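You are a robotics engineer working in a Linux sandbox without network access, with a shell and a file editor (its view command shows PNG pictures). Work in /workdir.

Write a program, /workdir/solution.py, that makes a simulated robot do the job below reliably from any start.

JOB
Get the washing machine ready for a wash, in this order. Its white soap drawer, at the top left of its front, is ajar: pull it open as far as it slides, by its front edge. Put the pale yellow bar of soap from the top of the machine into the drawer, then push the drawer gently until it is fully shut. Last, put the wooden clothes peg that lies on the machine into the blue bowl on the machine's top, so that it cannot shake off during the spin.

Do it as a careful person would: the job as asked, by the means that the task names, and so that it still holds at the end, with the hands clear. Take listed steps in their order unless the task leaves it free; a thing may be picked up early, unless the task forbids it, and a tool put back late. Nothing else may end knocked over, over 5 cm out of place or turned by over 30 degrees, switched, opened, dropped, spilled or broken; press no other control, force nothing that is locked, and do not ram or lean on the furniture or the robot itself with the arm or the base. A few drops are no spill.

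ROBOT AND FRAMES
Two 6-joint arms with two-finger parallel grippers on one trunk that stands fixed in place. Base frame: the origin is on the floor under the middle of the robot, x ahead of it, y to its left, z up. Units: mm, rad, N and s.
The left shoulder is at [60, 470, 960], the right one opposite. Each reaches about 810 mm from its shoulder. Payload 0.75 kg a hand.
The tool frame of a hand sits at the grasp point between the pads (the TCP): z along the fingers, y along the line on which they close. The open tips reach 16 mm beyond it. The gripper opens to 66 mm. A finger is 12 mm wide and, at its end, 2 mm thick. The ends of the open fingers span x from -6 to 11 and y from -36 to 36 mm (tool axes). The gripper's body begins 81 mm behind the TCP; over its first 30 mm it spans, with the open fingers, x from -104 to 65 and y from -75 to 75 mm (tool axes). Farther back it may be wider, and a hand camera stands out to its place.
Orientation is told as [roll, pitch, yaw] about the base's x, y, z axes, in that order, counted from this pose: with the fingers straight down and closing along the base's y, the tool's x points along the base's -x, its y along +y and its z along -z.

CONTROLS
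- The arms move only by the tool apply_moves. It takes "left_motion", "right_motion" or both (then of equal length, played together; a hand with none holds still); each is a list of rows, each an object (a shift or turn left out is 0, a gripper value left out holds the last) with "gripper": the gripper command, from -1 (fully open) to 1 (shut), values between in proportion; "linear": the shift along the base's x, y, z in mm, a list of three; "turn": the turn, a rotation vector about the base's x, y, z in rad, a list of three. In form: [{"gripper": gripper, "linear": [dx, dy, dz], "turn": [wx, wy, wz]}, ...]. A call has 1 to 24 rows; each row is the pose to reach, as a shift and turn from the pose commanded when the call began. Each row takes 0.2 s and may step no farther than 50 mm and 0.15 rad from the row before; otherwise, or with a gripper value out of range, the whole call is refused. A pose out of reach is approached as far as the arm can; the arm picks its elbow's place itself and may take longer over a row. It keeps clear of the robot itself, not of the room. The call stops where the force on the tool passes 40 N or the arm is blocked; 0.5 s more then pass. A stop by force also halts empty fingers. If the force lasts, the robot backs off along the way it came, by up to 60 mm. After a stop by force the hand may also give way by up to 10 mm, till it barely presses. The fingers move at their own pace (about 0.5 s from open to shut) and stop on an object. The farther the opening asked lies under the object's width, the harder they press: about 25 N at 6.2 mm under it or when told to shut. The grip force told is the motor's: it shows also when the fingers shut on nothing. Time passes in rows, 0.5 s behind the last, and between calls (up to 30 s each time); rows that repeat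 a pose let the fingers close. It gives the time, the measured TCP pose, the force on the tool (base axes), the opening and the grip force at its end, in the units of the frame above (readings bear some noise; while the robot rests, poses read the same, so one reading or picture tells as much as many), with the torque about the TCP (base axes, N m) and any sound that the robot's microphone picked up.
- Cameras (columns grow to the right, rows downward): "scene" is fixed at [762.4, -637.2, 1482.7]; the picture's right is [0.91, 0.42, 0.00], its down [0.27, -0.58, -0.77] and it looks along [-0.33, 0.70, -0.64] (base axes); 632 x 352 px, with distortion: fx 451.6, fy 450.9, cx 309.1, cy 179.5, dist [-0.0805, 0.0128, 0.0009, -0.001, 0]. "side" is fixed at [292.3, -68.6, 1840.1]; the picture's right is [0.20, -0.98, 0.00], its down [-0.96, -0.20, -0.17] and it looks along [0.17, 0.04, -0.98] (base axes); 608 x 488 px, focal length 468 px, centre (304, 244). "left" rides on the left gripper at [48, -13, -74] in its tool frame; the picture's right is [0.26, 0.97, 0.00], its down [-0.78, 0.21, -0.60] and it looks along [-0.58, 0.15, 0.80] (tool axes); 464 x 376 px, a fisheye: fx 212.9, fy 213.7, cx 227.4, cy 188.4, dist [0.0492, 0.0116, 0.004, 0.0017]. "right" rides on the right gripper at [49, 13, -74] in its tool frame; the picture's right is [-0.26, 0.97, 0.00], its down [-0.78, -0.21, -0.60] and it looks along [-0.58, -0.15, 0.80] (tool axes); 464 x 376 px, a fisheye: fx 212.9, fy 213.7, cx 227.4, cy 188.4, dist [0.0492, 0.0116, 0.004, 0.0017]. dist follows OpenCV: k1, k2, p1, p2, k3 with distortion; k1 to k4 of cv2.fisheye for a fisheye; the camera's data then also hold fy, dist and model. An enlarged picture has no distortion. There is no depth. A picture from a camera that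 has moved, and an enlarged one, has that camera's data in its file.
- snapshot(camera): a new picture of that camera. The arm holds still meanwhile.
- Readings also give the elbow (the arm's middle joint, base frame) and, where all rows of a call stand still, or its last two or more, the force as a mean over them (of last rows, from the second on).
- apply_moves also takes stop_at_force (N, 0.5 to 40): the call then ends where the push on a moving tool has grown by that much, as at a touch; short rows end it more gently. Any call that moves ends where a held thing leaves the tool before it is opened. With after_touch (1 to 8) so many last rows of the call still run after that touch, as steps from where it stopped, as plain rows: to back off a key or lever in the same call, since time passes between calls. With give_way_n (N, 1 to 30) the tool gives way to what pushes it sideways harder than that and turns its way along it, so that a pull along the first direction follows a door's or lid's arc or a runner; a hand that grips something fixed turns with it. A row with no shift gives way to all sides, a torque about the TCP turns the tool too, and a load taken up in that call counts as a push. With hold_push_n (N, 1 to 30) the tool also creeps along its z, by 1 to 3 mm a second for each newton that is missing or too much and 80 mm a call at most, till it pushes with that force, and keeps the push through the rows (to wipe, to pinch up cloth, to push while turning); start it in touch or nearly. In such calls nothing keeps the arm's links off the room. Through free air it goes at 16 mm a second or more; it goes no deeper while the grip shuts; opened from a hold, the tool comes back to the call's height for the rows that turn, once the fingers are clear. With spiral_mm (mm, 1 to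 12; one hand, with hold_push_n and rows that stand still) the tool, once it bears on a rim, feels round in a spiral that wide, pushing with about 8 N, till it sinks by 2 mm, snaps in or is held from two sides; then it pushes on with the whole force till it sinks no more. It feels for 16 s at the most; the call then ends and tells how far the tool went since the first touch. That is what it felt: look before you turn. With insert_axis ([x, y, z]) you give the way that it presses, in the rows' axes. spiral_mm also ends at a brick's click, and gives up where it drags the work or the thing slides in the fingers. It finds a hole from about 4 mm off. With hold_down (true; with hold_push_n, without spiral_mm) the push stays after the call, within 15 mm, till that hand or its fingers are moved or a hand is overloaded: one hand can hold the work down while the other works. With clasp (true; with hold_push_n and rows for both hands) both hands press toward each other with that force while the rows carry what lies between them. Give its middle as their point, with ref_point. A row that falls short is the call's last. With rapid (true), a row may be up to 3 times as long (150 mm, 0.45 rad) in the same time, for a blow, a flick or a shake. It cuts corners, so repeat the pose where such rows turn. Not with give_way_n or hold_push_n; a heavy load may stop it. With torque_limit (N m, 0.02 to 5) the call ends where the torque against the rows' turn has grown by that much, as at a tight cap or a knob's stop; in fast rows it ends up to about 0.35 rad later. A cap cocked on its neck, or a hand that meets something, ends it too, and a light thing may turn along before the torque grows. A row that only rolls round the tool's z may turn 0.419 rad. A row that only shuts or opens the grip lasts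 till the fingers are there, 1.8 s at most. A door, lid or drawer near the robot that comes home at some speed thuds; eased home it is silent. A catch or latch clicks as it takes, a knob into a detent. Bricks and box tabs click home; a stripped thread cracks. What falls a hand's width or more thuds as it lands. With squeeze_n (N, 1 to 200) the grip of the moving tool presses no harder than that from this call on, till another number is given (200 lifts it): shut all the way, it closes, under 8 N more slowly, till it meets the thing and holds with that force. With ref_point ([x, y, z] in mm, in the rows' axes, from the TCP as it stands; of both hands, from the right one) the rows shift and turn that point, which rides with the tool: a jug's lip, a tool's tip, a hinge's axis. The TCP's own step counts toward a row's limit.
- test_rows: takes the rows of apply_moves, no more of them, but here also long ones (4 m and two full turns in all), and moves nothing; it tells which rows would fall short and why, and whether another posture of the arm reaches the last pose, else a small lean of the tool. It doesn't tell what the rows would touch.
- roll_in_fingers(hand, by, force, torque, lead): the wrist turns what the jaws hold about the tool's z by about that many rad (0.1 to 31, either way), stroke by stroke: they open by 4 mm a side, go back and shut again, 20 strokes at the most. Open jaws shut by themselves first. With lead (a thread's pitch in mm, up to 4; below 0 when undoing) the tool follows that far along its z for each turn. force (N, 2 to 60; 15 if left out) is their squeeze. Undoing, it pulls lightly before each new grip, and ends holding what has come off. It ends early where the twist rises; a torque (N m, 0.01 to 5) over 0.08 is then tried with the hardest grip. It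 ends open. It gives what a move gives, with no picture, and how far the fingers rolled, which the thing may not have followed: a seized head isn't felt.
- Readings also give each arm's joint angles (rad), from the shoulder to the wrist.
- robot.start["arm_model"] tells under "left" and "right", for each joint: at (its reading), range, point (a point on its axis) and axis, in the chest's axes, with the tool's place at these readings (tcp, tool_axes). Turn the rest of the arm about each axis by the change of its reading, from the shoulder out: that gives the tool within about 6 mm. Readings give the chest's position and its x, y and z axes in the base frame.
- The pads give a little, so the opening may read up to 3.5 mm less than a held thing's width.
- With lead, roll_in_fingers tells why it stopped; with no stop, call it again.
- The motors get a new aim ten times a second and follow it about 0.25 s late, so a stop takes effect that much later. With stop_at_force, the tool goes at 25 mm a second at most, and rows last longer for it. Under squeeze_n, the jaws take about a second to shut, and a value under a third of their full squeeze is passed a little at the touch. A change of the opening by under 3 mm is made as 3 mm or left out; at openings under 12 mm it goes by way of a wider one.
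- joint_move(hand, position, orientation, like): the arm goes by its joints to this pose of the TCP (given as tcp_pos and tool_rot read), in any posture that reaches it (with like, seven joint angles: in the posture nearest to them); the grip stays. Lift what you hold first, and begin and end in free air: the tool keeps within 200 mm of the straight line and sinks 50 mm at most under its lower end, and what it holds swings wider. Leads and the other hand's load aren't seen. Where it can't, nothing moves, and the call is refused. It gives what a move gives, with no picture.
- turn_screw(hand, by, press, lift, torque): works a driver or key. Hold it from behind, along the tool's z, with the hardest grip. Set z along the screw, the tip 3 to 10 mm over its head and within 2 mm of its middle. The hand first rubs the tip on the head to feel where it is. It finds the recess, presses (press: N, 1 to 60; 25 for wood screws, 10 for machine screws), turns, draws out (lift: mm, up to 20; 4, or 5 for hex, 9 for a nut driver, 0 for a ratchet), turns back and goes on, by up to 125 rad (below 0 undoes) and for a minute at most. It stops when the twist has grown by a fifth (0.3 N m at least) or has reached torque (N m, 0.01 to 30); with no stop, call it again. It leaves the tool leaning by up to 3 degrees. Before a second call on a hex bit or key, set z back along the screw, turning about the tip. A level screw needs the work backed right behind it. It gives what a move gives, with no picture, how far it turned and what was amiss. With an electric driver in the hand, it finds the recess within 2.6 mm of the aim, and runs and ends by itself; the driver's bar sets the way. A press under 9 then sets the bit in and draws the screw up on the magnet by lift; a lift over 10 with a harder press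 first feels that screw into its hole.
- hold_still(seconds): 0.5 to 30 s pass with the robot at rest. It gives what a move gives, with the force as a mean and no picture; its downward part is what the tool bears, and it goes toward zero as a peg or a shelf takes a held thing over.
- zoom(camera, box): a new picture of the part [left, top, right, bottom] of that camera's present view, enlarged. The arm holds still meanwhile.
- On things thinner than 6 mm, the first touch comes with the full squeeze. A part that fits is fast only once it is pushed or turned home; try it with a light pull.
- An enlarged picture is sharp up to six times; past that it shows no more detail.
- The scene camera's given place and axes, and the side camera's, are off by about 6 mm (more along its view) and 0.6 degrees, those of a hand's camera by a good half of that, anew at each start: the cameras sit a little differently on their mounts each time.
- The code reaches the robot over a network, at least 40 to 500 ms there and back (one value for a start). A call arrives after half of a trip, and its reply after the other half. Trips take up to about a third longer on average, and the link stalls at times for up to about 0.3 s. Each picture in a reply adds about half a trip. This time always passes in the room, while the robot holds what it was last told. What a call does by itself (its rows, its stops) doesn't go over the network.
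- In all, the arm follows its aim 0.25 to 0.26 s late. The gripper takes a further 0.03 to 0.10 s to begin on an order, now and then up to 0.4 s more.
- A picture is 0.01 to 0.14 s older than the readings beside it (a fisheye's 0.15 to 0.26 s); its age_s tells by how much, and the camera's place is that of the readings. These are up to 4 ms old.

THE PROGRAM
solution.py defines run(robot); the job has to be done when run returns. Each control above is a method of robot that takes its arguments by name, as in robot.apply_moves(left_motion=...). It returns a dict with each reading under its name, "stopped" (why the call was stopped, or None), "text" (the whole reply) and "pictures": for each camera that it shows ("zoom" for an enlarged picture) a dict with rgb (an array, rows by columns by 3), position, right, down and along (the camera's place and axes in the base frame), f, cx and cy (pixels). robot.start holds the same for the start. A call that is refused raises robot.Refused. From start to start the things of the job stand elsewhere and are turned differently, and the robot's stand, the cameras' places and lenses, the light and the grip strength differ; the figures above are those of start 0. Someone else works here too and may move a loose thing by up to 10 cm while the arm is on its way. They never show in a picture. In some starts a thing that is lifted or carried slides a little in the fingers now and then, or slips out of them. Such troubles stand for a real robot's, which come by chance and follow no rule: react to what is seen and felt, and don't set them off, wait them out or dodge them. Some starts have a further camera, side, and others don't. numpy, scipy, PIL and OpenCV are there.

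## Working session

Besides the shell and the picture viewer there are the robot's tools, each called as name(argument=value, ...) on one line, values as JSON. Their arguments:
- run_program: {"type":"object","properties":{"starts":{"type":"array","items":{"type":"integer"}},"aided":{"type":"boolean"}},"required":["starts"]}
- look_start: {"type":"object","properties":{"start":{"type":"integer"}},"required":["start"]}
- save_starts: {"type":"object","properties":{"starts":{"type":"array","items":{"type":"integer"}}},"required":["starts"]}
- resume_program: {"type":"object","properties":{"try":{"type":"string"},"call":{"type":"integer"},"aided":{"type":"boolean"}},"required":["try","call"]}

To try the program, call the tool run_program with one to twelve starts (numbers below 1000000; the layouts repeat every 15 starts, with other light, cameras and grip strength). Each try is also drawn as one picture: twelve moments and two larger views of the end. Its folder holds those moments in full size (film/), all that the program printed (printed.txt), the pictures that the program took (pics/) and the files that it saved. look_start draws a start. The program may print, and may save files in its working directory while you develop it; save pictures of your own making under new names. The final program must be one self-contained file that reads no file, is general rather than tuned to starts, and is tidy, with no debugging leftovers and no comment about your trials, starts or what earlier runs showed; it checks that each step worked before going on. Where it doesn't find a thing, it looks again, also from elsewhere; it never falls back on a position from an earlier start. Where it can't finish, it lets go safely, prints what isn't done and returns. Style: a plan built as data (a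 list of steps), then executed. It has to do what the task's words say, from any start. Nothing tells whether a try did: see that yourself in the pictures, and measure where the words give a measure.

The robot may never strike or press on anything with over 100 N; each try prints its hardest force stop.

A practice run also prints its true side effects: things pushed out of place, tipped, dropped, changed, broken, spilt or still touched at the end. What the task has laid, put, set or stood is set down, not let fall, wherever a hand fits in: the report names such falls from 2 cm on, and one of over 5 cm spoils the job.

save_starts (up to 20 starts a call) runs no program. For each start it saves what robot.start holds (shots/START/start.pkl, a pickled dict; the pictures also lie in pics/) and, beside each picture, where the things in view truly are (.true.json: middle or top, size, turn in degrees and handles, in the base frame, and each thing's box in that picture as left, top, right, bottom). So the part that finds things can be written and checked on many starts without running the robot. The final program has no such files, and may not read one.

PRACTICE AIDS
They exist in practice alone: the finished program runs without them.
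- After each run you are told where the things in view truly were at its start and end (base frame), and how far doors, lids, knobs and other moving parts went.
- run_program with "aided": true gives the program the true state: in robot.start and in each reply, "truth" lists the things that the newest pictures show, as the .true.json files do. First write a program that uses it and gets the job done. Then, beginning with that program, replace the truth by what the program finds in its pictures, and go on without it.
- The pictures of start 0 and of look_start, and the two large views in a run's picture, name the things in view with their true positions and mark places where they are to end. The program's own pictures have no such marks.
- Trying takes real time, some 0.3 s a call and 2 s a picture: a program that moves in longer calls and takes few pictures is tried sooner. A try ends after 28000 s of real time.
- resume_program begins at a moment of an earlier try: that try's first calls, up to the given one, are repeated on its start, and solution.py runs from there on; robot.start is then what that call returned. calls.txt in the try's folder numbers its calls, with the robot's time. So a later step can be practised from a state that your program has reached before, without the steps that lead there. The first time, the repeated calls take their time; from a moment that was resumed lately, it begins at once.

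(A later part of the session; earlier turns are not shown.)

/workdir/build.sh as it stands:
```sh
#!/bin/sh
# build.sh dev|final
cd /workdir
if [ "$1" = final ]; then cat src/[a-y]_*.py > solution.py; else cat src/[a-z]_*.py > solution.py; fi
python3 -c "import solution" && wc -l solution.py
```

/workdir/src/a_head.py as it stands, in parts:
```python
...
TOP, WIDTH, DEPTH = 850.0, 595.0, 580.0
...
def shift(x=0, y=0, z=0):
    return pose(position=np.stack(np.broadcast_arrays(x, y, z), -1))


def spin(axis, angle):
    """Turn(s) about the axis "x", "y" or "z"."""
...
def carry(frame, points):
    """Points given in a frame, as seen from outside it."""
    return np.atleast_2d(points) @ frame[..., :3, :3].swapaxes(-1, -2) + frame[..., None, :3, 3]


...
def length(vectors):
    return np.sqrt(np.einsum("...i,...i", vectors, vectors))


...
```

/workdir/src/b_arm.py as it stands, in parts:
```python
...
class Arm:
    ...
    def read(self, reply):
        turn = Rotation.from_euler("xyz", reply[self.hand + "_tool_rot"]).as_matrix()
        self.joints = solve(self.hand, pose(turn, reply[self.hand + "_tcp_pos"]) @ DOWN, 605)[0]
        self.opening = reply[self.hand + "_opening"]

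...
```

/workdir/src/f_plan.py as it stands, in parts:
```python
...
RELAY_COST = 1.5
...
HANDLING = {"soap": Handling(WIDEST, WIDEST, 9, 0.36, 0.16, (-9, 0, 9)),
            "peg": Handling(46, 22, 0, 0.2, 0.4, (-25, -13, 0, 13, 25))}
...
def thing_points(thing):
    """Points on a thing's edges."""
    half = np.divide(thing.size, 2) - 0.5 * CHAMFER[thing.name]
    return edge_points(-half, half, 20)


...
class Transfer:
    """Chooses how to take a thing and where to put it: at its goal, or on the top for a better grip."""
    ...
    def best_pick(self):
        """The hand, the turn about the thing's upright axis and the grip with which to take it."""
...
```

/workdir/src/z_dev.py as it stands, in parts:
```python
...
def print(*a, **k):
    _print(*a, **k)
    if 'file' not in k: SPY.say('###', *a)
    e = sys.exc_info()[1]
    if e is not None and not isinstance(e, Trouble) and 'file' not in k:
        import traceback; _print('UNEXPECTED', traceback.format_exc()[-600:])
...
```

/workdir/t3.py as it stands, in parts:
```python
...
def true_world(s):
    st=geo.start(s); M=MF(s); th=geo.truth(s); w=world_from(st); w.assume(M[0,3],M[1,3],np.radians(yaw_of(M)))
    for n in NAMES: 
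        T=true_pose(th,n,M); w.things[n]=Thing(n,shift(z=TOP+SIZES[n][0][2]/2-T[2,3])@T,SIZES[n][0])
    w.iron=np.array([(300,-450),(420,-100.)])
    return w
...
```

run_program(starts=[222,223,224,300012,400021,500003,600009,700017,800020,912345,123457,654327])

```text
start 222: the program ran to its end; ended at 268 s after 135 calls; force stops 0; side effects: peg was dropped, not set down; clothes peg was let fall 9 cm into its place; picture: runs/032_start222/film.png
truly, at the start (base frame, mm): washing machine soap drawer middle [461.0, 44.0, 770.0], slid to 40.0 (shut 0.0, open 200.0); home-made soap bar middle [618.0, 173.0, 867.0], turned 5.0 degrees; clothes peg middle [522.0, -11.0, 855.0], turned -6.0 degrees; bowl middle [692.0, -72.0, 877.0], turned -77.0 degrees; washing machine program dial middle [552.0, -120.0, 776.0], turned to -0.0 degrees (shut 0.0, open 315.0)
truly, at the end (base frame, mm): washing machine soap drawer middle [489.0, 73.0, 770.0], slid to 0.0 (shut 0.0, open 200.0); clothes peg middle [654.0, -6.0, 855.0], turned -146.0 degrees; bowl middle [692.0, -72.0, 877.0], turned -77.0 degrees
truly, parts that move: washing machine soap drawer slides from 0 (shut) to 200 (open) mm: 40 at the start, -0 to 200 on the way, 0 at the end; washing machine program dial turns from 0 (shut) to 315 (open) degrees: -0 at the start, -0 to -0 on the way, -0 at the end; washing machine door turns from 0 (shut) to 130 (open) degrees: 0 at the start, 0 to 0 on the way, 0 at the end; iron heat dial turns from 0 (shut) to 270 (open) degrees: 0 at the start, 0 to 0 on the way, 0 at the end; washing machine power button slides from 0 (shut) to 2 (open) mm: -0 at the start, -0 to -0 on the way, -0 at the end; washing machine start button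 slides from 0 (shut) to 2 (open) mm: -0 at the start, -0 to -0 on the way, -0 at the end
done: find the machine and the things on it
done: pull the soap drawer fully open
done: put the soap into the drawer
done: push the drawer shut
put the peg into the bowl: the peg slipped out of the fingers
put the peg into the bowl: no hand can take the peg where it lies
put the peg into the bowl: no hand can take the peg where it lies
put the peg into the bowl: no hand can take the peg where it lies
put the peg into the bowl: no hand can take the peg where it lies
put the peg into the bowl: no hand can take the peg where it lies
put the peg into the bowl: no hand can take the peg where it lies
NOT done: put the peg into the bowl

start 223: the program ran to its end; ended at 295 s after 137 calls; force stops 0; side effects: none; picture: runs/032_start223/film.png
truly, at the start (base frame, mm): washing machine soap drawer middle [507.0, 106.0, 770.0], slid to 40.0 (shut 0.0, open 200.0); home-made soap bar middle [540.0, -18.0, 867.0], turned 51.0 degrees; clothes peg middle [558.0, -162.0, 855.0], turned 57.0 degrees; bowl middle [723.0, -240.0, 877.0], turned -176.0 degrees; washing machine program dial middle [456.0, -75.0, 776.0], turned to -0.0 degrees (shut 0.0, open 315.0); washing machine power button middle [464.0, -230.0, 760.0], slid to -0.0 (shut 0.0, open 2.0); washing machine start button middle [464.0, -335.0, 760.0], slid to -0.0 (shut 0.0, open 2.0)
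truly, at the end (base frame, mm): washing machine soap drawer middle [547.0, 106.0, 770.0], slid to -0.0 (shut 0.0, open 200.0); home-made soap bar middle [578.0, 149.0, 758.0], turned 91.0 degrees; clothes peg middle [725.0, -237.0, 865.0], turned 19.0 degrees; bowl middle [723.0, -240.0, 877.0], turned -176.0 degrees; clay cup middle [581.0, -540.0, 915.0], turned 43.0 degrees; washing machine start button middle [464.0, -335.0, 760.0], slid to -0.0 (shut 0.0, open 2.0)
truly, parts that move: washing machine soap drawer slides from 0 (shut) to 200 (open) mm: 40 at the start, -0 to 200 on the way, -0 at the end; washing machine program dial turns from 0 (shut) to 315 (open) degrees: -0 at the start, -0 to -0 on the way, -0 at the end; washing machine power button slides from 0 (shut) to 2 (open) mm: -0 at the start, -0 to -0 on the way, -0 at the end; washing machine start button slides from 0 (shut) to 2 (open) mm: -0 at the start, -0 to -0 on the way, -0 at the end; washing machine door turns from 0 (shut) to 130 (open) degrees: 0 at the start, 0 to 0 on the way, 0 at the end; iron heat dial turns from 0 (shut) to 270 (open) degrees: 0 at the start, 0 to 0 on the way, 0 at the end; kettle lid turns from 0 (shut) to 82 (open) degrees: -0 at the start, -0 to -0 on the way, -0 at the end; kettle switch turns from 0 (shut) to 14 (open) degrees: 0 at the start, 0 to 0 on the way, 0 at the end
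done: find the machine and the things on it
done: pull the soap drawer fully open
done: put the soap into the drawer
done: push the drawer shut
done: put the peg into the bowl

start 224: the program ran to its end; ended at 203 s after 94 calls; force stops 1, the hardest at 40 N; side effects: none; picture: runs/032_start224/film.png
truly, at the start (base frame, mm): washing machine soap drawer middle [461.0, 115.0, 770.0], slid to 40.0 (shut 0.0, open 200.0); home-made soap bar middle [544.0, 276.0, 867.0], turned -143.0 degrees; clothes peg middle [518.0, 132.0, 855.0], turned -150.0 degrees; bowl middle [670.0, 62.0, 877.0], turned -146.0 degrees; washing machine program dial middle [552.0, -49.0, 776.0], turned to -0.0 degrees (shut 0.0, open 315.0)
truly, at the end (base frame, mm): washing machine soap drawer middle [489.0, 143.0, 770.0], slid to -0.0 (shut 0.0, open 200.0); home-made soap bar middle [481.0, 197.0, 758.0], turned -45.0 degrees; clothes peg middle [676.0, 57.0, 865.0], turned 148.0 degrees; bowl middle [670.0, 62.0, 877.0], turned -146.0 degrees
truly, parts that move: washing machine soap drawer slides from 0 (shut) to 200 (open) mm: 40 at the start, 0 to 200 on the way, -0 at the end; washing machine program dial turns from 0 (shut) to 315 (open) degrees: -0 at the start, -0 to -0 on the way, -0 at the end; washing machine power button slides from 0 (shut) to 2 (open) mm: -0 at the start, -0 to -0 on the way, -0 at the end; iron heat dial turns from 0 (shut) to 270 (open) degrees: 0 at the start, 0 to 0 on the way, 0 at the end; washing machine door turns from 0 (shut) to 130 (open) degrees: 0 at the start, 0 to 0 on the way, 0 at the end; washing machine start button slides from 0 (shut) to 2 (open) mm: -0 at the start, -0 to -0 on the way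, -0 at the end
done: find the machine and the things on it
done: pull the soap drawer fully open
done: put the soap into the drawer
done: push the drawer shut
done: put the peg into the bowl

start 300012: the program ran to its end; ended at 223 s after 116 calls; force stops 1, the hardest at 40 N; side effects: none; picture: runs/032_start300012/film.png
truly, at the start (base frame, mm): washing machine soap drawer middle [461.0, 44.0, 770.0], slid to 40.0 (shut 0.0, open 200.0); home-made soap bar middle [618.0, 173.0, 867.0], turned 5.0 degrees; clothes peg middle [522.0, -11.0, 855.0], turned -6.0 degrees; bowl middle [692.0, -72.0, 877.0], turned -77.0 degrees; washing machine program dial middle [552.0, -120.0, 776.0], turned to -0.0 degrees (shut 0.0, open 315.0)
truly, at the end (base frame, mm): washing machine soap drawer middle [489.0, 73.0, 770.0], slid to -0.0 (shut 0.0, open 200.0); home-made soap bar middle [483.0, 124.0, 758.0], turned 136.0 degrees; clothes peg middle [692.0, -72.0, 865.0], turned 35.0 degrees; bowl middle [692.0, -72.0, 877.0], turned -77.0 degrees
truly, parts that move: washing machine soap drawer slides from 0 (shut) to 200 (open) mm: 40 at the start, -0 to 200 on the way, -0 at the end; washing machine program dial turns from 0 (shut) to 315 (open) degrees: -0 at the start, -0 to -0 on the way, -0 at the end; washing machine power button slides from 0 (shut) to 2 (open) mm: -0 at the start, -0 to -0 on the way, -0 at the end; washing machine door turns from 0 (shut) to 130 (open) degrees: 0 at the start, 0 to 0 on the way, 0 at the end; iron heat dial turns from 0 (shut) to 270 (open) degrees: 0 at the start, 0 to 0 on the way, 0 at the end; washing machine start button slides from 0 (shut) to 2 (open) mm: -0 at the start,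 -0 to -0 on the way, -0 at the end
done: find the machine and the things on it
done: pull the soap drawer fully open
done: put the soap into the drawer
done: push the drawer shut
done: put the peg into the bowl

start 400021: the program ran to its end; ended at 278 s after 136 calls; force stops 0; side effects: none; picture: runs/032_start400021/film.png
truly, at the start (base frame, mm): washing machine soap drawer middle [461.0, 44.0, 770.0], slid to 40.0 (shut 0.0, open 200.0); home-made soap bar middle [580.0, 98.0, 867.0], turned -37.0 degrees; clothes peg middle [586.0, 176.0, 855.0], turned 124.0 degrees; bowl middle [649.0, -17.0, 877.0], turned 53.0 degrees; washing machine program dial middle [552.0, -120.0, 776.0], turned to -0.0 degrees (shut 0.0, open 315.0)
truly, at the end (base frame, mm): washing machine soap drawer middle [489.0, 73.0, 770.0], slid to 0.0 (shut 0.0, open 200.0); home-made soap bar middle [483.0, 122.0, 758.0], turned 135.0 degrees; clothes peg middle [656.0, -14.0, 865.0], turned -141.0 degrees; bowl middle [650.0, -17.0, 877.0], turned 54.0 degrees
truly, parts that move: washing machine soap drawer slides from 0 (shut) to 200 (open) mm: 40 at the start, -0 to 200 on the way, 0 at the end; washing machine program dial turns from 0 (shut) to 315 (open) degrees: -0 at the start, -0 to -0 on the way, -0 at the end; washing machine power button slides from 0 (shut) to 2 (open) mm: -0 at the start, -0 to -0 on the way, -0 at the end; iron heat dial turns from 0 (shut) to 270 (open) degrees: 0 at the start, 0 to 0 on the way, 0 at the end; washing machine door turns from 0 (shut) to 130 (open) degrees: 0 at the start, 0 to 0 on the way, 0 at the end; washing machine start button slides from 0 (shut) to 2 (open) mm: -0 at the start, -0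 to -0 on the way, -0 at the end
done: find the machine and the things on it
done: pull the soap drawer fully open
done: put the soap into the drawer
done: push the drawer shut
done: put the peg into the bowl

start 500003: the program ran to its end; ended at 224 s after 96 calls; force stops 0; side effects: none; picture: runs/032_start500003/film.png
truly, at the start (base frame, mm): washing machine soap drawer middle [507.0, 56.0, 770.0], slid to 40.0 (shut 0.0, open 200.0); home-made soap bar middle [498.0, 20.0, 867.0], turned -148.0 degrees; clothes peg middle [518.0, -147.0, 855.0], turned 179.0 degrees; bowl middle [715.0, -141.0, 877.0], turned 43.0 degrees; washing machine program dial middle [456.0, -125.0, 776.0], turned to -0.0 degrees (shut 0.0, open 315.0); washing machine power button middle [464.0, -280.0, 760.0], slid to -0.0 (shut 0.0, open 2.0)
truly, at the end (base frame, mm): washing machine soap drawer middle [547.0, 56.0, 770.0], slid to 0.0 (shut 0.0, open 200.0); home-made soap bar middle [576.0, 97.0, 758.0], turned -89.0 degrees; clothes peg middle [721.0, -142.0, 865.0], turned -148.0 degrees; bowl middle [713.0, -144.0, 877.0], turned 47.0 degrees; washing machine start button middle [464.0, -385.0, 760.0], slid to -0.0 (shut 0.0, open 2.0); washing machine power button middle [464.0, -280.0, 760.0], slid to -0.0 (shut 0.0, open 2.0)
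truly, parts that move: washing machine soap drawer slides from 0 (shut) to 200 (open) mm: 40 at the start, 0 to 200 on the way, 0 at the end; washing machine program dial turns from 0 (shut) to 315 (open) degrees: -0 at the start, -0 to -0 on the way, -0 at the end; washing machine power button slides from 0 (shut) to 2 (open) mm: -0 at the start, -0 to -0 on the way, -0 at the end; washing machine start button slides from 0 (shut) to 2 (open) mm: -0 at the start, -0 to -0 on the way, -0 at the end; washing machine door turns from 0 (shut) to 130 (open) degrees: 0 at the start, 0 to 0 on the way, 0 at the end; iron heat dial turns from 0 (shut) to 270 (open) degrees: 0 at the start, 0 to 0 on the way, 0 at the end
done: find the machine and the things on it
done: pull the soap drawer fully open
done: put the soap into the drawer
done: push the drawer shut
done: put the peg into the bowl

start 600009: the program ran to its end; ended at 219 s after 101 calls; force stops 2, the hardest at 40 N; side effects: none; picture: runs/032_start600009/film.png
truly, at the start (base frame, mm): washing machine soap drawer middle [507.0, 6.0, 770.0], slid to 40.0 (shut 0.0, open 200.0); home-made soap bar middle [535.0, -112.0, 867.0], turned -6.0 degrees; clothes peg middle [611.0, -220.0, 855.0], turned -130.0 degrees; bowl middle [594.0, -392.0, 877.0], turned -174.0 degrees; washing machine program dial middle [456.0, -175.0, 776.0], turned to -0.0 degrees (shut 0.0, open 315.0); washing machine power button middle [464.0, -330.0, 760.0], slid to -0.0 (shut 0.0, open 2.0); washing machine start button middle [464.0, -435.0, 760.0], slid to -0.0 (shut 0.0, open 2.0)
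truly, at the end (base frame, mm): washing machine soap drawer middle [547.0, 6.0, 770.0], slid to 0.0 (shut 0.0, open 200.0); home-made soap bar middle [564.0, 51.0, 758.0], turned 90.0 degrees; clothes peg middle [596.0, -392.0, 865.0], turned -173.0 degrees; bowl middle [594.0, -392.0, 877.0], turned -174.0 degrees; washing machine power button middle [464.0, -330.0, 760.0], slid to -0.0 (shut 0.0, open 2.0); washing machine start button middle [464.0, -435.0, 760.0], slid to -0.0 (shut 0.0, open 2.0)
truly, parts that move: washing machine soap drawer slides from 0 (shut) to 200 (open) mm: 40 at the start, 0 to 200 on the way, 0 at the end; washing machine program dial turns from 0 (shut) to 315 (open) degrees: -0 at the start, -0 to -0 on the way, -0 at the end; washing machine power button slides from 0 (shut) to 2 (open) mm: -0 at the start, -0 to -0 on the way, -0 at the end; washing machine start button slides from 0 (shut) to 2 (open) mm: -0 at the start, -0 to -0 on the way, -0 at the end; washing machine door turns from 0 (shut) to 130 (open) degrees: 0 at the start, 0 to 0 on the way, 0 at the end; iron heat dial turns from 0 (shut) to 270 (open) degrees: 0 at the start, 0 to 0 on the way, 0 at the end; kettle switch turns from 0 (shut) to 14 (open) degrees: 0 at the start, 0 to 0 on the way, 0 at the end; kettle lid turns from 0 (shut) to 82 (open) degrees: -0 at the start, -0 to -0 on the way, -0 at the end
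done: find the machine and the things on it
done: pull the soap drawer fully open
done: put the soap into the drawer
done: push the drawer shut
done: put the peg into the bowl

start 700017: the program ran to its end; ended at 272 s after 114 calls; force stops 1, the hardest at 40 N; side effects: none; picture: runs/032_start700017/film.png
truly, at the start (base frame, mm): washing machine soap drawer middle [461.0, 44.0, 770.0], slid to 40.0 (shut 0.0, open 200.0); home-made soap bar middle [618.0, 173.0, 867.0], turned 5.0 degrees; clothes peg middle [522.0, -11.0, 855.0], turned -6.0 degrees; bowl middle [692.0, -72.0, 877.0], turned -77.0 degrees
truly, at the end (base frame, mm): washing machine soap drawer middle [489.0, 73.0, 770.0], slid to 0.0 (shut 0.0, open 200.0); home-made soap bar middle [477.0, 128.0, 758.0], turned -45.0 degrees; clothes peg middle [694.0, -68.0, 865.0], turned 33.0 degrees; bowl middle [690.0, -72.0, 877.0], turned -78.0 degrees
truly, parts that move: washing machine soap drawer slides from 0 (shut) to 200 (open) mm: 40 at the start, -0 to 200 on the way, 0 at the end; washing machine program dial turns from 0 (shut) to 315 (open) degrees: -0 at the start, -0 to -0 on the way, -0 at the end; washing machine power button slides from 0 (shut) to 2 (open) mm: -0 at the start, -0 to -0 on the way, -0 at the end; washing machine door turns from 0 (shut) to 130 (open) degrees: 0 at the start, 0 to 0 on the way, 0 at the end; iron heat dial turns from 0 (shut) to 270 (open) degrees: 0 at the start, 0 to 0 on the way, 0 at the end; washing machine start button slides from 0 (shut) to 2 (open) mm: -0 at the start, -0 to -0 on the way, -0 at the end
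done: find the machine and the things on it
done: pull the soap drawer fully open
done: put the soap into the drawer
done: push the drawer shut
done: put the peg into the bowl

start 800020: the program ran to its end; ended at 267 s after 114 calls; force stops 0; side effects: none; picture: runs/032_start800020/film.png
truly, at the start (base frame, mm): washing machine soap drawer middle [507.0, 56.0, 770.0], slid to 40.0 (shut 0.0, open 200.0); home-made soap bar middle [591.0, -102.0, 867.0], turned 23.0 degrees; clothes peg middle [477.0, -119.0, 855.0], turned 96.0 degrees; bowl middle [586.0, -340.0, 877.0], turned -158.0 degrees; washing machine program dial middle [456.0, -125.0, 776.0], turned to -0.0 degrees (shut 0.0, open 315.0)
truly, at the end (base frame, mm): washing machine soap drawer middle [547.0, 56.0, 770.0], slid to -0.0 (shut 0.0, open 200.0); home-made soap bar middle [579.0, 99.0, 758.0], turned 91.0 degrees; clothes peg middle [592.0, -337.0, 865.0], turned 29.0 degrees; bowl middle [586.0, -340.0, 877.0], turned -158.0 degrees; washing machine start button middle [464.0, -385.0, 760.0], slid to -0.0 (shut 0.0, open 2.0); washing machine power button middle [464.0, -280.0, 760.0], slid to -0.0 (shut 0.0, open 2.0)
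truly, parts that move: washing machine soap drawer slides from 0 (shut) to 200 (open) mm: 40 at the start, -0 to 200 on the way, -0 at the end; washing machine program dial turns from 0 (shut) to 315 (open) degrees: -0 at the start, -0 to -0 on the way, -0 at the end; washing machine start button slides from 0 (shut) to 2 (open) mm: -0 at the start, -0 to -0 on the way, -0 at the end; washing machine power button slides from 0 (shut) to 2 (open) mm: -0 at the start, -0 to -0 on the way, -0 at the end; iron heat dial turns from 0 (shut) to 270 (open) degrees: 0 at the start, 0 to 0 on the way, 0 at the end; washing machine door turns from 0 (shut) to 130 (open) degrees: 0 at the start, 0 to 0 on the way, 0 at the end; kettle lid turns from 0 (shut) to 82 (open) degrees: -0 at the start, -0 to -0 on the way, -0 at the end; kettle switch turns from 0 (shut) to 14 (open) degrees: 0 at the start, 0 to 0 on the way, 0 at the end
done: find the machine and the things on it
done: pull the soap drawer fully open
done: put the soap into the drawer
done: push the drawer shut
done: put the peg into the bowl

start 912345: the program ran to its end; ended at 293 s after 138 calls; force stops 0; side effects: none; picture: runs/032_start912345/film.png
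truly, at the start (base frame, mm): washing machine soap drawer middle [557.0, 56.0, 770.0], slid to 40.0 (shut 0.0, open 200.0); home-made soap bar middle [643.0, 101.0, 867.0], turned -54.0 degrees; clothes peg middle [569.0, -83.0, 855.0], turned 77.0 degrees; bowl middle [694.0, -84.0, 877.0], turned -35.0 degrees; washing machine program dial middle [506.0, -125.0, 776.0], turned to -0.0 degrees (shut 0.0, open 315.0)
truly, at the end (base frame, mm): washing machine soap drawer middle [597.0, 56.0, 770.0], slid to 0.0 (shut 0.0, open 200.0); home-made soap bar middle [609.0, 95.0, 758.0], turned 89.0 degrees; clothes peg middle [694.0, -81.0, 865.0], turned 29.0 degrees; bowl middle [691.0, -86.0, 877.0], turned -39.0 degrees
truly, parts that move: washing machine soap drawer slides from 0 (shut) to 200 (open) mm: 40 at the start, 0 to 200 on the way, 0 at the end; washing machine program dial turns from 0 (shut) to 315 (open) degrees: -0 at the start, -0 to -0 on the way, -0 at the end; iron heat dial turns from 0 (shut) to 270 (open) degrees: 0 at the start, 0 to 0 on the way, 0 at the end; washing machine door turns from 0 (shut) to 130 (open) degrees: 0 at the start, 0 to 0 on the way, 0 at the end; washing machine power button slides from 0 (shut) to 2 (open) mm: -0 at the start, -0 to -0 on the way, -0 at the end; washing machine start button slides from 0 (shut) to 2 (open) mm: -0 at the start, -0 to -0 on the way, -0 at the end
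done: find the machine and the things on it
done: pull the soap drawer fully open
done: put the soap into the drawer
done: push the drawer shut
done: put the peg into the bowl

start 123457: the program ran to its end; ended at 252 s after 111 calls; force stops 0; side effects: none; picture: runs/032_start123457/film.png
truly, at the start (base frame, mm): washing machine soap drawer middle [507.0, 56.0, 770.0], slid to 40.0 (shut 0.0, open 200.0); home-made soap bar middle [684.0, 93.0, 867.0], turned -44.0 degrees; clothes peg middle [509.0, -70.0, 855.0], turned -140.0 degrees; bowl middle [626.0, -281.0, 877.0], turned 118.0 degrees; washing machine program dial middle [456.0, -125.0, 776.0], turned to -0.0 degrees (shut 0.0, open 315.0); washing machine power button middle [464.0, -280.0, 760.0], slid to -0.0 (shut 0.0, open 2.0)
truly, at the end (base frame, mm): washing machine soap drawer middle [547.0, 56.0, 770.0], slid to 0.0 (shut 0.0, open 200.0); home-made soap bar middle [557.0, 99.0, 758.0], turned -90.0 degrees; clothes peg middle [635.0, -280.0, 865.0], turned -161.0 degrees; bowl middle [627.0, -281.0, 877.0], turned 119.0 degrees; washing machine start button middle [464.0, -385.0, 760.0], slid to -0.0 (shut 0.0, open 2.0); washing machine power button middle [464.0, -280.0, 760.0], slid to -0.0 (shut 0.0, open 2.0)
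truly, parts that move: washing machine soap drawer slides from 0 (shut) to 200 (open) mm: 40 at the start, -0 to 200 on the way, 0 at the end; washing machine program dial turns from 0 (shut) to 315 (open) degrees: -0 at the start, -0 to -0 on the way, -0 at the end; washing machine power button slides from 0 (shut) to 2 (open) mm: -0 at the start, -0 to -0 on the way, -0 at the end; washing machine start button slides from 0 (shut) to 2 (open) mm: -0 at the start, -0 to -0 on the way, -0 at the end; washing machine door turns from 0 (shut) to 130 (open) degrees: 0 at the start, 0 to 0 on the way, 0 at the end; iron heat dial turns from 0 (shut) to 270 (open) degrees: 0 at the start, 0 to 0 on the way, 0 at the end; kettle switch turns from 0 (shut) to 14 (open) degrees: 0 at the start, 0 to 0 on the way, 0 at the end; kettle lid turns from 0 (shut) to 82 (open) degrees: -0 at the start, -0 to -0 on the way, -0 at the end
done: find the machine and the things on it
done: pull the soap drawer fully open
done: put the soap into the drawer
done: push the drawer shut
done: put the peg into the bowl

start 654327: the program ran to its end; ended at 241 s after 113 calls; force stops 1, the hardest at 40 N; side effects: clothes peg was let fall 2 cm into its place; picture: runs/032_start654327/film.png
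truly, at the start (base frame, mm): washing machine soap drawer middle [461.0, 44.0, 770.0], slid to 40.0 (shut 0.0, open 200.0); home-made soap bar middle [618.0, 173.0, 867.0], turned 5.0 degrees; clothes peg middle [522.0, -11.0, 855.0], turned -6.0 degrees; bowl middle [692.0, -72.0, 877.0], turned -77.0 degrees; washing machine program dial middle [552.0, -120.0, 776.0], turned to -0.0 degrees (shut 0.0, open 315.0)
truly, at the end (base frame, mm): washing machine soap drawer middle [489.0, 73.0, 770.0], slid to -0.0 (shut 0.0, open 200.0); home-made soap bar middle [482.0, 125.0, 758.0], turned 135.0 degrees; clothes peg middle [688.0, -76.0, 865.0], turned 32.0 degrees; bowl middle [692.0, -72.0, 877.0], turned -77.0 degrees
truly, parts that move: washing machine soap drawer slides from 0 (shut) to 200 (open) mm: 40 at the start, -0 to 200 on the way, -0 at the end; washing machine program dial turns from 0 (shut) to 315 (open) degrees: -0 at the start, -0 to -0 on the way, -0 at the end; washing machine power button slides from 0 (shut) to 2 (open) mm: -0 at the start, -0 to -0 on the way, -0 at the end; washing machine door turns from 0 (shut) to 130 (open) degrees: 0 at the start, 0 to 0 on the way, 0 at the end; iron heat dial turns from 0 (shut) to 270 (open) degrees: 0 at the start, 0 to 0 on the way, 0 at the end; washing machine start button slides from 0 (shut) to 2 (open) mm: -0 at the start, -0 to -0 on the way, -0 at the end
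done: find the machine and the things on it
done: pull the soap drawer fully open
done: put the soap into the drawer
done: push the drawer shut
done: put the peg into the bowl
```

View /workdir/runs/032_start222/film.png

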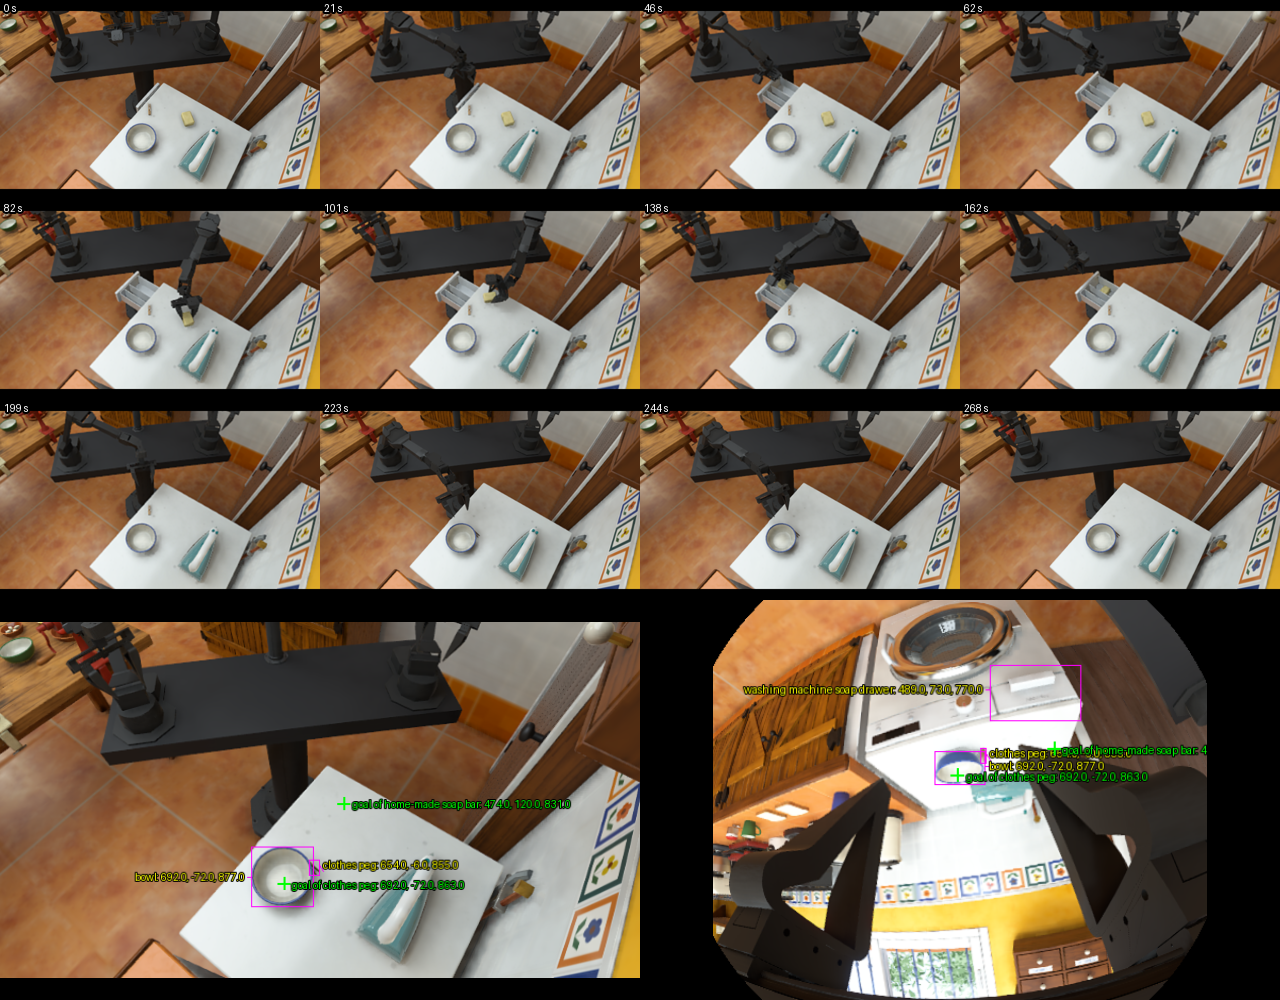

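```bash
cd /workdir; cp solution.py /workdir/solution_v1.py; awk 'NR>=68' runs/032_start222/calls.txt | head -50 | tr '\n' ';'; echo; ls runs/032_start222/pics | grep png | tr '\n' ' '; ls runs/032_start222/film
```

```text
68 139.2 s apply_moves;69 140.8 s apply_moves;70 142.4 s apply_moves;71 144.7 s apply_moves;72 145.9 s apply_moves;73 148.5 s apply_moves;74 148.7 s snapshot;75 153.9 s apply_moves;76 157.4 s apply_moves;77 157.5 s snapshot;78 159.3 s apply_moves;79 160.7 s apply_moves;80 162.4 s apply_moves;81 164.0 s apply_moves;82 165.6 s apply_moves;83 167.3 s apply_moves;84 172.7 s apply_moves;85 173.9 s apply_moves;86 175.3 s apply_moves;87 176.8 s apply_moves;88 178.4 s apply_moves;89 179.8 s apply_moves;90 181.3 s apply_moves;91 182.7 s apply_moves;92 184.8 s apply_moves;93 187.2 s apply_moves;94 188.6 s apply_moves;95 188.7 s snapshot;96 198.8 s apply_moves;97 198.9 s snapshot;98 200.5 s apply_moves;99 202.8 s apply_moves;100 202.9 s snapshot;101 205.0 s apply_moves;102 206.6 s apply_moves;103 208.4 s apply_moves;104 209.8 s apply_moves;105 211.8 s apply_moves;106 213.1 s apply_moves;107 214.7 s apply_moves;108 214.8 s snapshot;109 221.1 s apply_moves;110 222.5 s apply_moves;111 222.7 s snapshot;112 222.9 s snapshot;113 223.4 s snapshot;114 223.9 s snapshot;115 229.8 s snapshot;116 230.1 s snapshot;117 230.4 s snapshot;
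000_left.png 000_right.png 000_scene.png 000_side.png 004_scene.png 005_right.png 006_left.png 007_side.png 010_right.png 012_right.png 016_right.png 040_right.png 044_left.png 047_left.png 053_left.png 057_left.png 066_left.png 070_left.png 072_left.png 079_left.png 083_left.png 093_left.png 097_right.png 118_right.png 121_right.png 124_right.png 133_right.png 137_scene.png 138_right.png 139_left.png 140_side.png 141_scene.png 142_right.png 143_left.png 144_side.png 145_scene.png 146_right.png 147_left.png 148_side.png 149_scene.png 150_right.png 151_left.png 152_side.png 153_scene.png 154_right.png 155_left.png 156_side.png 157_scene.png 158_right.png 159_left.png 160_side.png 00_0s.png
01_21s.png
02_46s.png
03_62s.png
04_82s.png
05_101s.png
06_138s.png
07_162s.png
08_199s.png
09_223s.png
10_244s.png
11_268s.png
```

```bash
cd /workdir; python3 - <<'E'
import cv2,numpy as np
d='runs/032_start222/pics/'
ims=[cv2.resize(cv2.imread(d+n),(620,500),interpolation=cv2.INTER_CUBIC) for n in ('124_right.png','133_right.png','138_right.png')]
a=cv2.imread(d+'140_side.png'); ims.append(cv2.resize(a,(620,500)))
cv2.imwrite('view/a.png',np.vstack([np.hstack(ims[:2]),np.hstack(ims[2:])]))
E
```

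```text
(no output)
```

View /workdir/view/a.png

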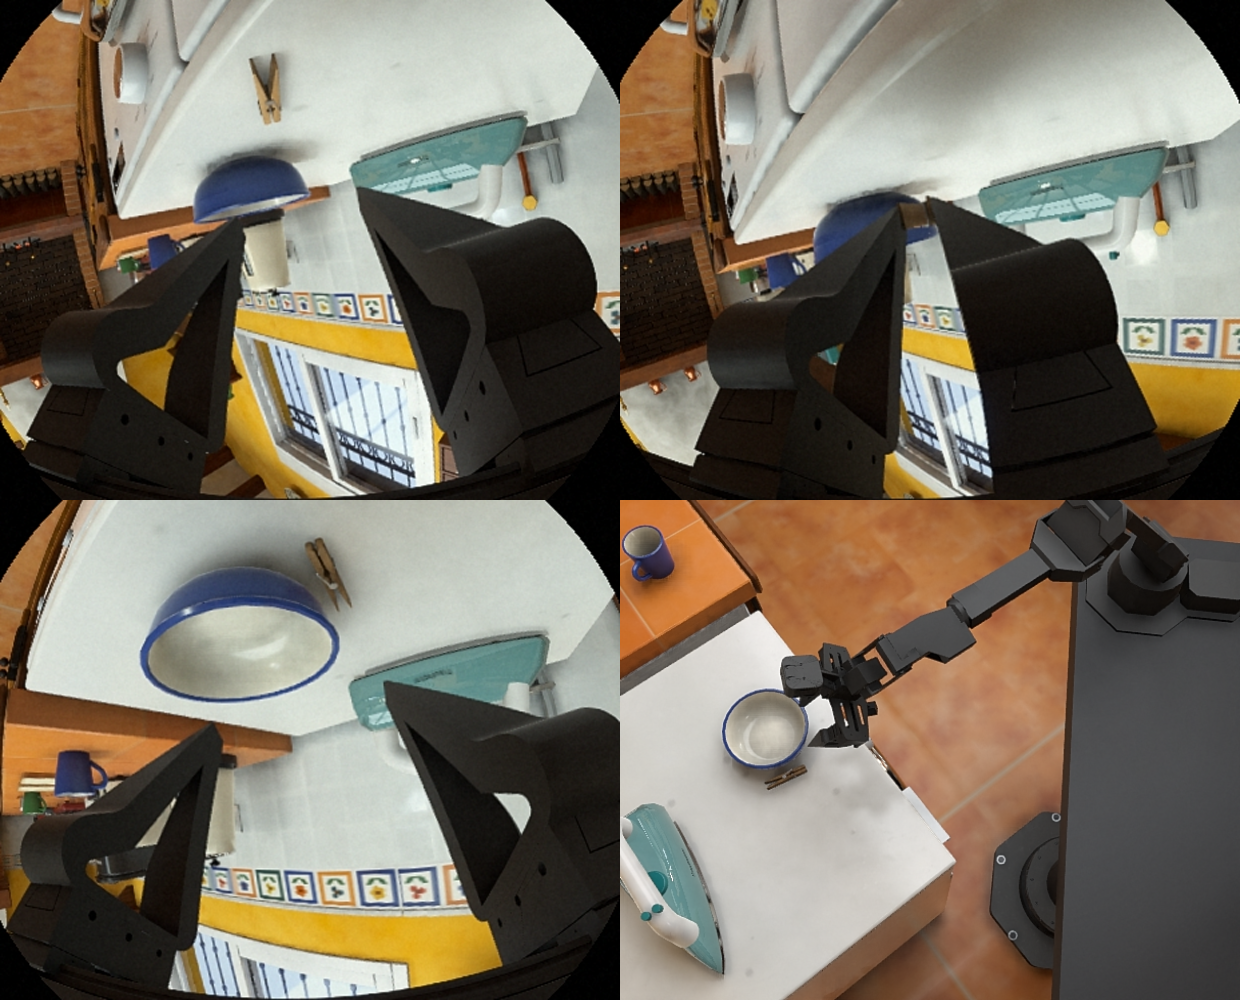

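```bash
cd /workdir; ./build.sh dev
```

```text
1694 solution.py
```

run_program(starts=[222], aided=true)

```text
start 222: the program ran to its end; ended at 215 s after 116 calls; force stops 1, the hardest at 40 N; side effects: clothes peg was let fall 2 cm into its place; picture: runs/033_start222/film.png
truly, at the start (base frame, mm): washing machine soap drawer middle [461.0, 44.0, 770.0], slid to 40.0 (shut 0.0, open 200.0); home-made soap bar middle [618.0, 173.0, 867.0], turned 5.0 degrees; clothes peg middle [522.0, -11.0, 855.0], turned -6.0 degrees; bowl middle [692.0, -72.0, 877.0], turned -77.0 degrees; washing machine program dial middle [552.0, -120.0, 776.0], turned to -0.0 degrees (shut 0.0, open 315.0)
truly, at the end (base frame, mm): washing machine soap drawer middle [489.0, 73.0, 770.0], slid to -0.0 (shut 0.0, open 200.0); home-made soap bar middle [481.0, 124.0, 758.0], turned -45.0 degrees; clothes peg middle [687.0, -78.0, 865.0], turned 22.0 degrees; bowl middle [691.0, -72.0, 877.0], turned -77.0 degrees
truly, parts that move: washing machine soap drawer slides from 0 (shut) to 200 (open) mm: 40 at the start, -0 to 200 on the way, -0 at the end; washing machine program dial turns from 0 (shut) to 315 (open) degrees: -0 at the start, -0 to -0 on the way, -0 at the end; washing machine door turns from 0 (shut) to 130 (open) degrees: 0 at the start, 0 to 0 on the way, 0 at the end; iron heat dial turns from 0 (shut) to 270 (open) degrees: 0 at the start, 0 to 0 on the way, 0 at the end; washing machine power button slides from 0 (shut) to 2 (open) mm: -0 at the start, -0 to -0 on the way, -0 at the end; washing machine start button slides from 0 (shut) to 2 (open) mm: -0 at the start, -0 to -0 on the way, -0 at the end
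done: find the machine and the things on it
done: pull the soap drawer fully open
put the soap into the drawer: the soap slipped out of the fingers
done: put the soap into the drawer
done: push the drawer shut
done: put the peg into the bowl
```

```bash
cd /workdir; ./build.sh final; cmp solution.py solution_v1.py && echo same; python3 - <<'E'
import glob,re,collections
C=collections.Counter(); S=collections.Counter()
for f in sorted(glob.glob('runs/0[123]*/dev.txt')):
    last=None
    for l in open(f):
        m=re.search(r'PICK (\w+) \w+ .*y\S+ l(\S+) r\S+ \[\s*(\S+)',l)
        if m: last=(m[1],abs(round(float(m[2]),2)),abs(round(float(m[3])))); lastl=l
        if re.search(r'grip 0 -> (1[01]|4[89]|50)',l) and last: C[last]+=1
        if 'slipped' in l and last:
            S[last]+=1
            if last[0]=='peg': print(f,lastl.strip())
for k in sorted(C):
    if k[0]=='peg': print(k,C[k],S[k],end=' | ')
print(); print({n:(sum(v for k,v in C.items() if k[0]==n),sum(v for k,v in S.items() if k[0]==n)) for n in ('soap','peg')})
E
./dv 033_start222 88 120 'look|glide' | tail -22
```

```text
1594 solution.py
same
runs/014_start0/dev.txt [109 t218] PICK peg right cost 6.1 turn 0 y0.00 l0.75 r0.00 [-14.    0.   -1.7]
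runs/028_start72/dev.txt [90 t187] PICK peg right cost 14.5 turn -169 y0.00 l1.05 r0.00 [-25.    0.   -0.7]
runs/028_start72/dev.txt [109 t221] PICK peg right cost 13.5 turn 180 y0.00 l1.05 r0.00 [-25.    0.   -0.7]
('peg', 0.0, 17) 1 0 | ('peg', 0.15, 0) 6 0 | ('peg', 0.15, 15) 3 0 | ('peg', 0.3, 0) 15 0 | ('peg', 0.3, 15) 2 0 | ('peg', 0.3, 17) 1 0 | ('peg', 0.3, 25) 1 0 | ('peg', 0.45, 0) 6 0 | ('peg', 0.45, 13) 1 0 | ('peg', 0.6, 0) 17 0 | ('peg', 0.6, 13) 4 0 | ('peg', 0.6, 15) 2 0 | ('peg', 0.75, 0) 6 0 | ('peg', 0.75, 14) 3 1 | ('peg', 0.75, 17) 2 0 | ('peg', 0.9, 0) 7 0 | ('peg', 0.9, 14) 1 0 | ('peg', 0.9, 15) 1 0 | ('peg', 1.05, 25) 23 2 | 
{'soap': (148, 21), 'peg': (102, 3)}
[90] None ['heard: click'] {'heard': 'click'}
[94] grip 66.0 -> 66.0
[95] ### done: push the drawer shut
[95] PICK peg right turn -169 y0.00 l0.60 r0.20 [13. 0. 1.9]
[96] travel right [9. -191. 928.9] y-0.71 l0.60 r0.20 miss [1.7 0.5 -0.7] span 537
[97] spot peg 1 [42.8, -193.3, 853.1]), (72.0, 13.0, 10.0), 'err [-2.8 1.2 -1.9] 0 tilt 0')
[98] grip 46 -> 45.9
[100] spot peg 1 [41.9, -192.9, 853.]), (72.0, 13.0, 10.0), 'err [-3.7 1.6 -2.] -0 tilt 0')
[104] grip 0 -> 11.2
[106] held y0.00 l0.60 r0.20 [14.2 -0. 1.9] err [-1.1 2.2 -6.3] -7 tilt 10
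[106] REST True [100.3 -350.9 896.5] tilt 24 y-0.52 l1.02 r0.20
[107] travel right [88.2 -351.4 961.5] y-0.52 l1.02 r0.20 miss [-0.1 0.2 -1.] span 565
[108] held y0.00 l0.60 r0.20 [14.2 -0. 1.9] err [-0.9 1.1 -3.7] -8 tilt 25
[108] spot bowl 1 [119.1, -357.3, 876.8]), , 'err [-3.6 0.5 -0.2] -58 tilt 0')
[108] REST True [99.6 -352.9 896.5] tilt 24 y-0.53 l1.02 r0.20
[112] grip 22 -> 22.1
[114] grip 66.0 -> 65.7
[115] spot bowl 1 [118.4, -357.2, 876.7]), , 'err [-3.5 -0.1 -0.3] -58 tilt 0')
[115] spot peg 1 [118.6, -361.3, 865.9]), (72.0, 13.0, 10.0), 'err [3.7 -2.7 0.9] -1 tilt 0')
[115] ### done: put the peg into the bowl
[116] travel right [-367.5 -275.2 1165.1] y-0.05 l0.60 r0.00 miss [1.3 -0.6 -1.7] span 406
```

```bash
cd /workdir; cat > t28.py <<'E'
exec(open('t3.py').read().split("if __name__")[0])
def outer(P,b):
    r=length(P[:,:2]-b.frame[:2,3]); return np.hypot(np.maximum(r-22,0),np.maximum(TOP+49-P[:,2],0))-48
def cases(s,n,rng):
    w=true_world(s); w.drawer=0; w.iron=None; del w.things['soap']; t=w.things['peg']; b=w.things['bowl']
    d=t.frame[:2,3]-b.frame[:2,3]; a0=np.arctan2(d[1],d[0]); out=[]
    while len(out)<n:
        a=a0+rng.uniform(-1.4,1.4); r=rng.uniform(58,115); F=shift(*(b.frame[:2,3]+r*np.array([np.cos(a),np.sin(a)])),855)@spin('z',rng.uniform(0,np.pi))
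        P=carry(F,thing_points(t))
        if outer(P,b).min()>0 and F[0,3]>5: out.append((F,r))
    return w,out
if __name__=='__main__':
  rng=np.random.default_rng(1); H=HANDLING['peg']
  for s in map(int,sys.argv[1:]):
    w,cs=cases(s,12,rng); T=Transfer(w,'peg',RELAY_COST); res={}
    for op in (46,26):
        HANDLING['peg']=H._replace(opening=op); o=''
        for F,r in cs:
            w.things['peg']=w.things['peg']._replace(frame=F)
            try: T.best_pick(); o+='.'
            except Trouble: o+='X'
        res[op]=o
    HANDLING['peg']=H
    print(s,res,[round(r) for F,r in cs],flush=True)
E
(OMP_NUM_THREADS=1 python3 t28.py 0 1 2 3 4 5 6 > o1.txt 2>&1 &) ; OMP_NUM_THREADS=1 timeout 560 python3 t28.py 7 8 9 10 11 12 13 14 > o2.txt 2>&1; sleep 8; cat o1.txt o2.txt
```

```text
0 {46: '....X..X.X..', 26: '....X..X.X..'} [112, 81, 101, 103, 66, 86, 99, 65, 93, 88, 95, 87]
1 {46: 'X.X.XX.X.XX.', 26: '..X.XX.X.XX.'} [105, 108, 58, 106, 94, 96, 108, 102, 79, 73, 94, 95]
2 {46: '.X.X..X...X.', 26: '.X.X..X...X.'} [94, 89, 72, 73, 96, 106, 76, 102, 92, 87, 70, 103]
3 {46: '............', 26: '............'} [88, 81, 98, 81, 114, 95, 87, 113, 83, 104, 101, 103]
4 {46: '.XX.XX....X.', 26: '.XX.XX....X.'} [100, 103, 113, 88, 69, 87, 74, 84, 103, 112, 73, 93]
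5 {46: '.......XX.X.', 26: '.....X.X..X.'} [97, 82, 93, 97, 112, 62, 89, 80, 114, 91, 74, 102]
6 {46: '...X.......X', 26: '...X........'} [87, 86, 111, 65, 105, 104, 72, 94, 81, 85, 112, 78]
7 {46: '...X.XX.X.XX', 26: '...X....X.XX'} [112, 76, 81, 101, 103, 73, 86, 99, 67, 93, 88, 95]
8 {46: '.XX.......XX', 26: '.XX.......XX'} [87, 105, 69, 108, 106, 94, 82, 96, 108, 102, 62, 79]
9 {46: 'XX....X.....', 26: 'XX....X.....'} [73, 94, 95, 94, 89, 72, 73, 96, 106, 76, 102, 92]
10 {46: '.X..........', 26: '.X..........'} [87, 70, 103, 88, 81, 98, 81, 114, 95, 87, 113, 83]
11 {46: '..X..XX.XX..', 26: '..X..XX.XX..'} [104, 101, 71, 103, 100, 103, 113, 88, 69, 87, 74, 84]
12 {46: '..X..X..X...', 26: '..X..X..X...'} [103, 112, 73, 93, 97, 59, 101, 93, 85, 93, 103, 97]
13 {46: 'X.X..X..X.XX', 26: 'X.X.....X.X.'} [62, 112, 89, 82, 84, 72, 95, 114, 62, 91, 68, 85]
14 {46: '....X.......', 26: '....X.......'} [102, 87, 86, 111, 65, 105, 104, 72, 94, 81, 85, 112]
```

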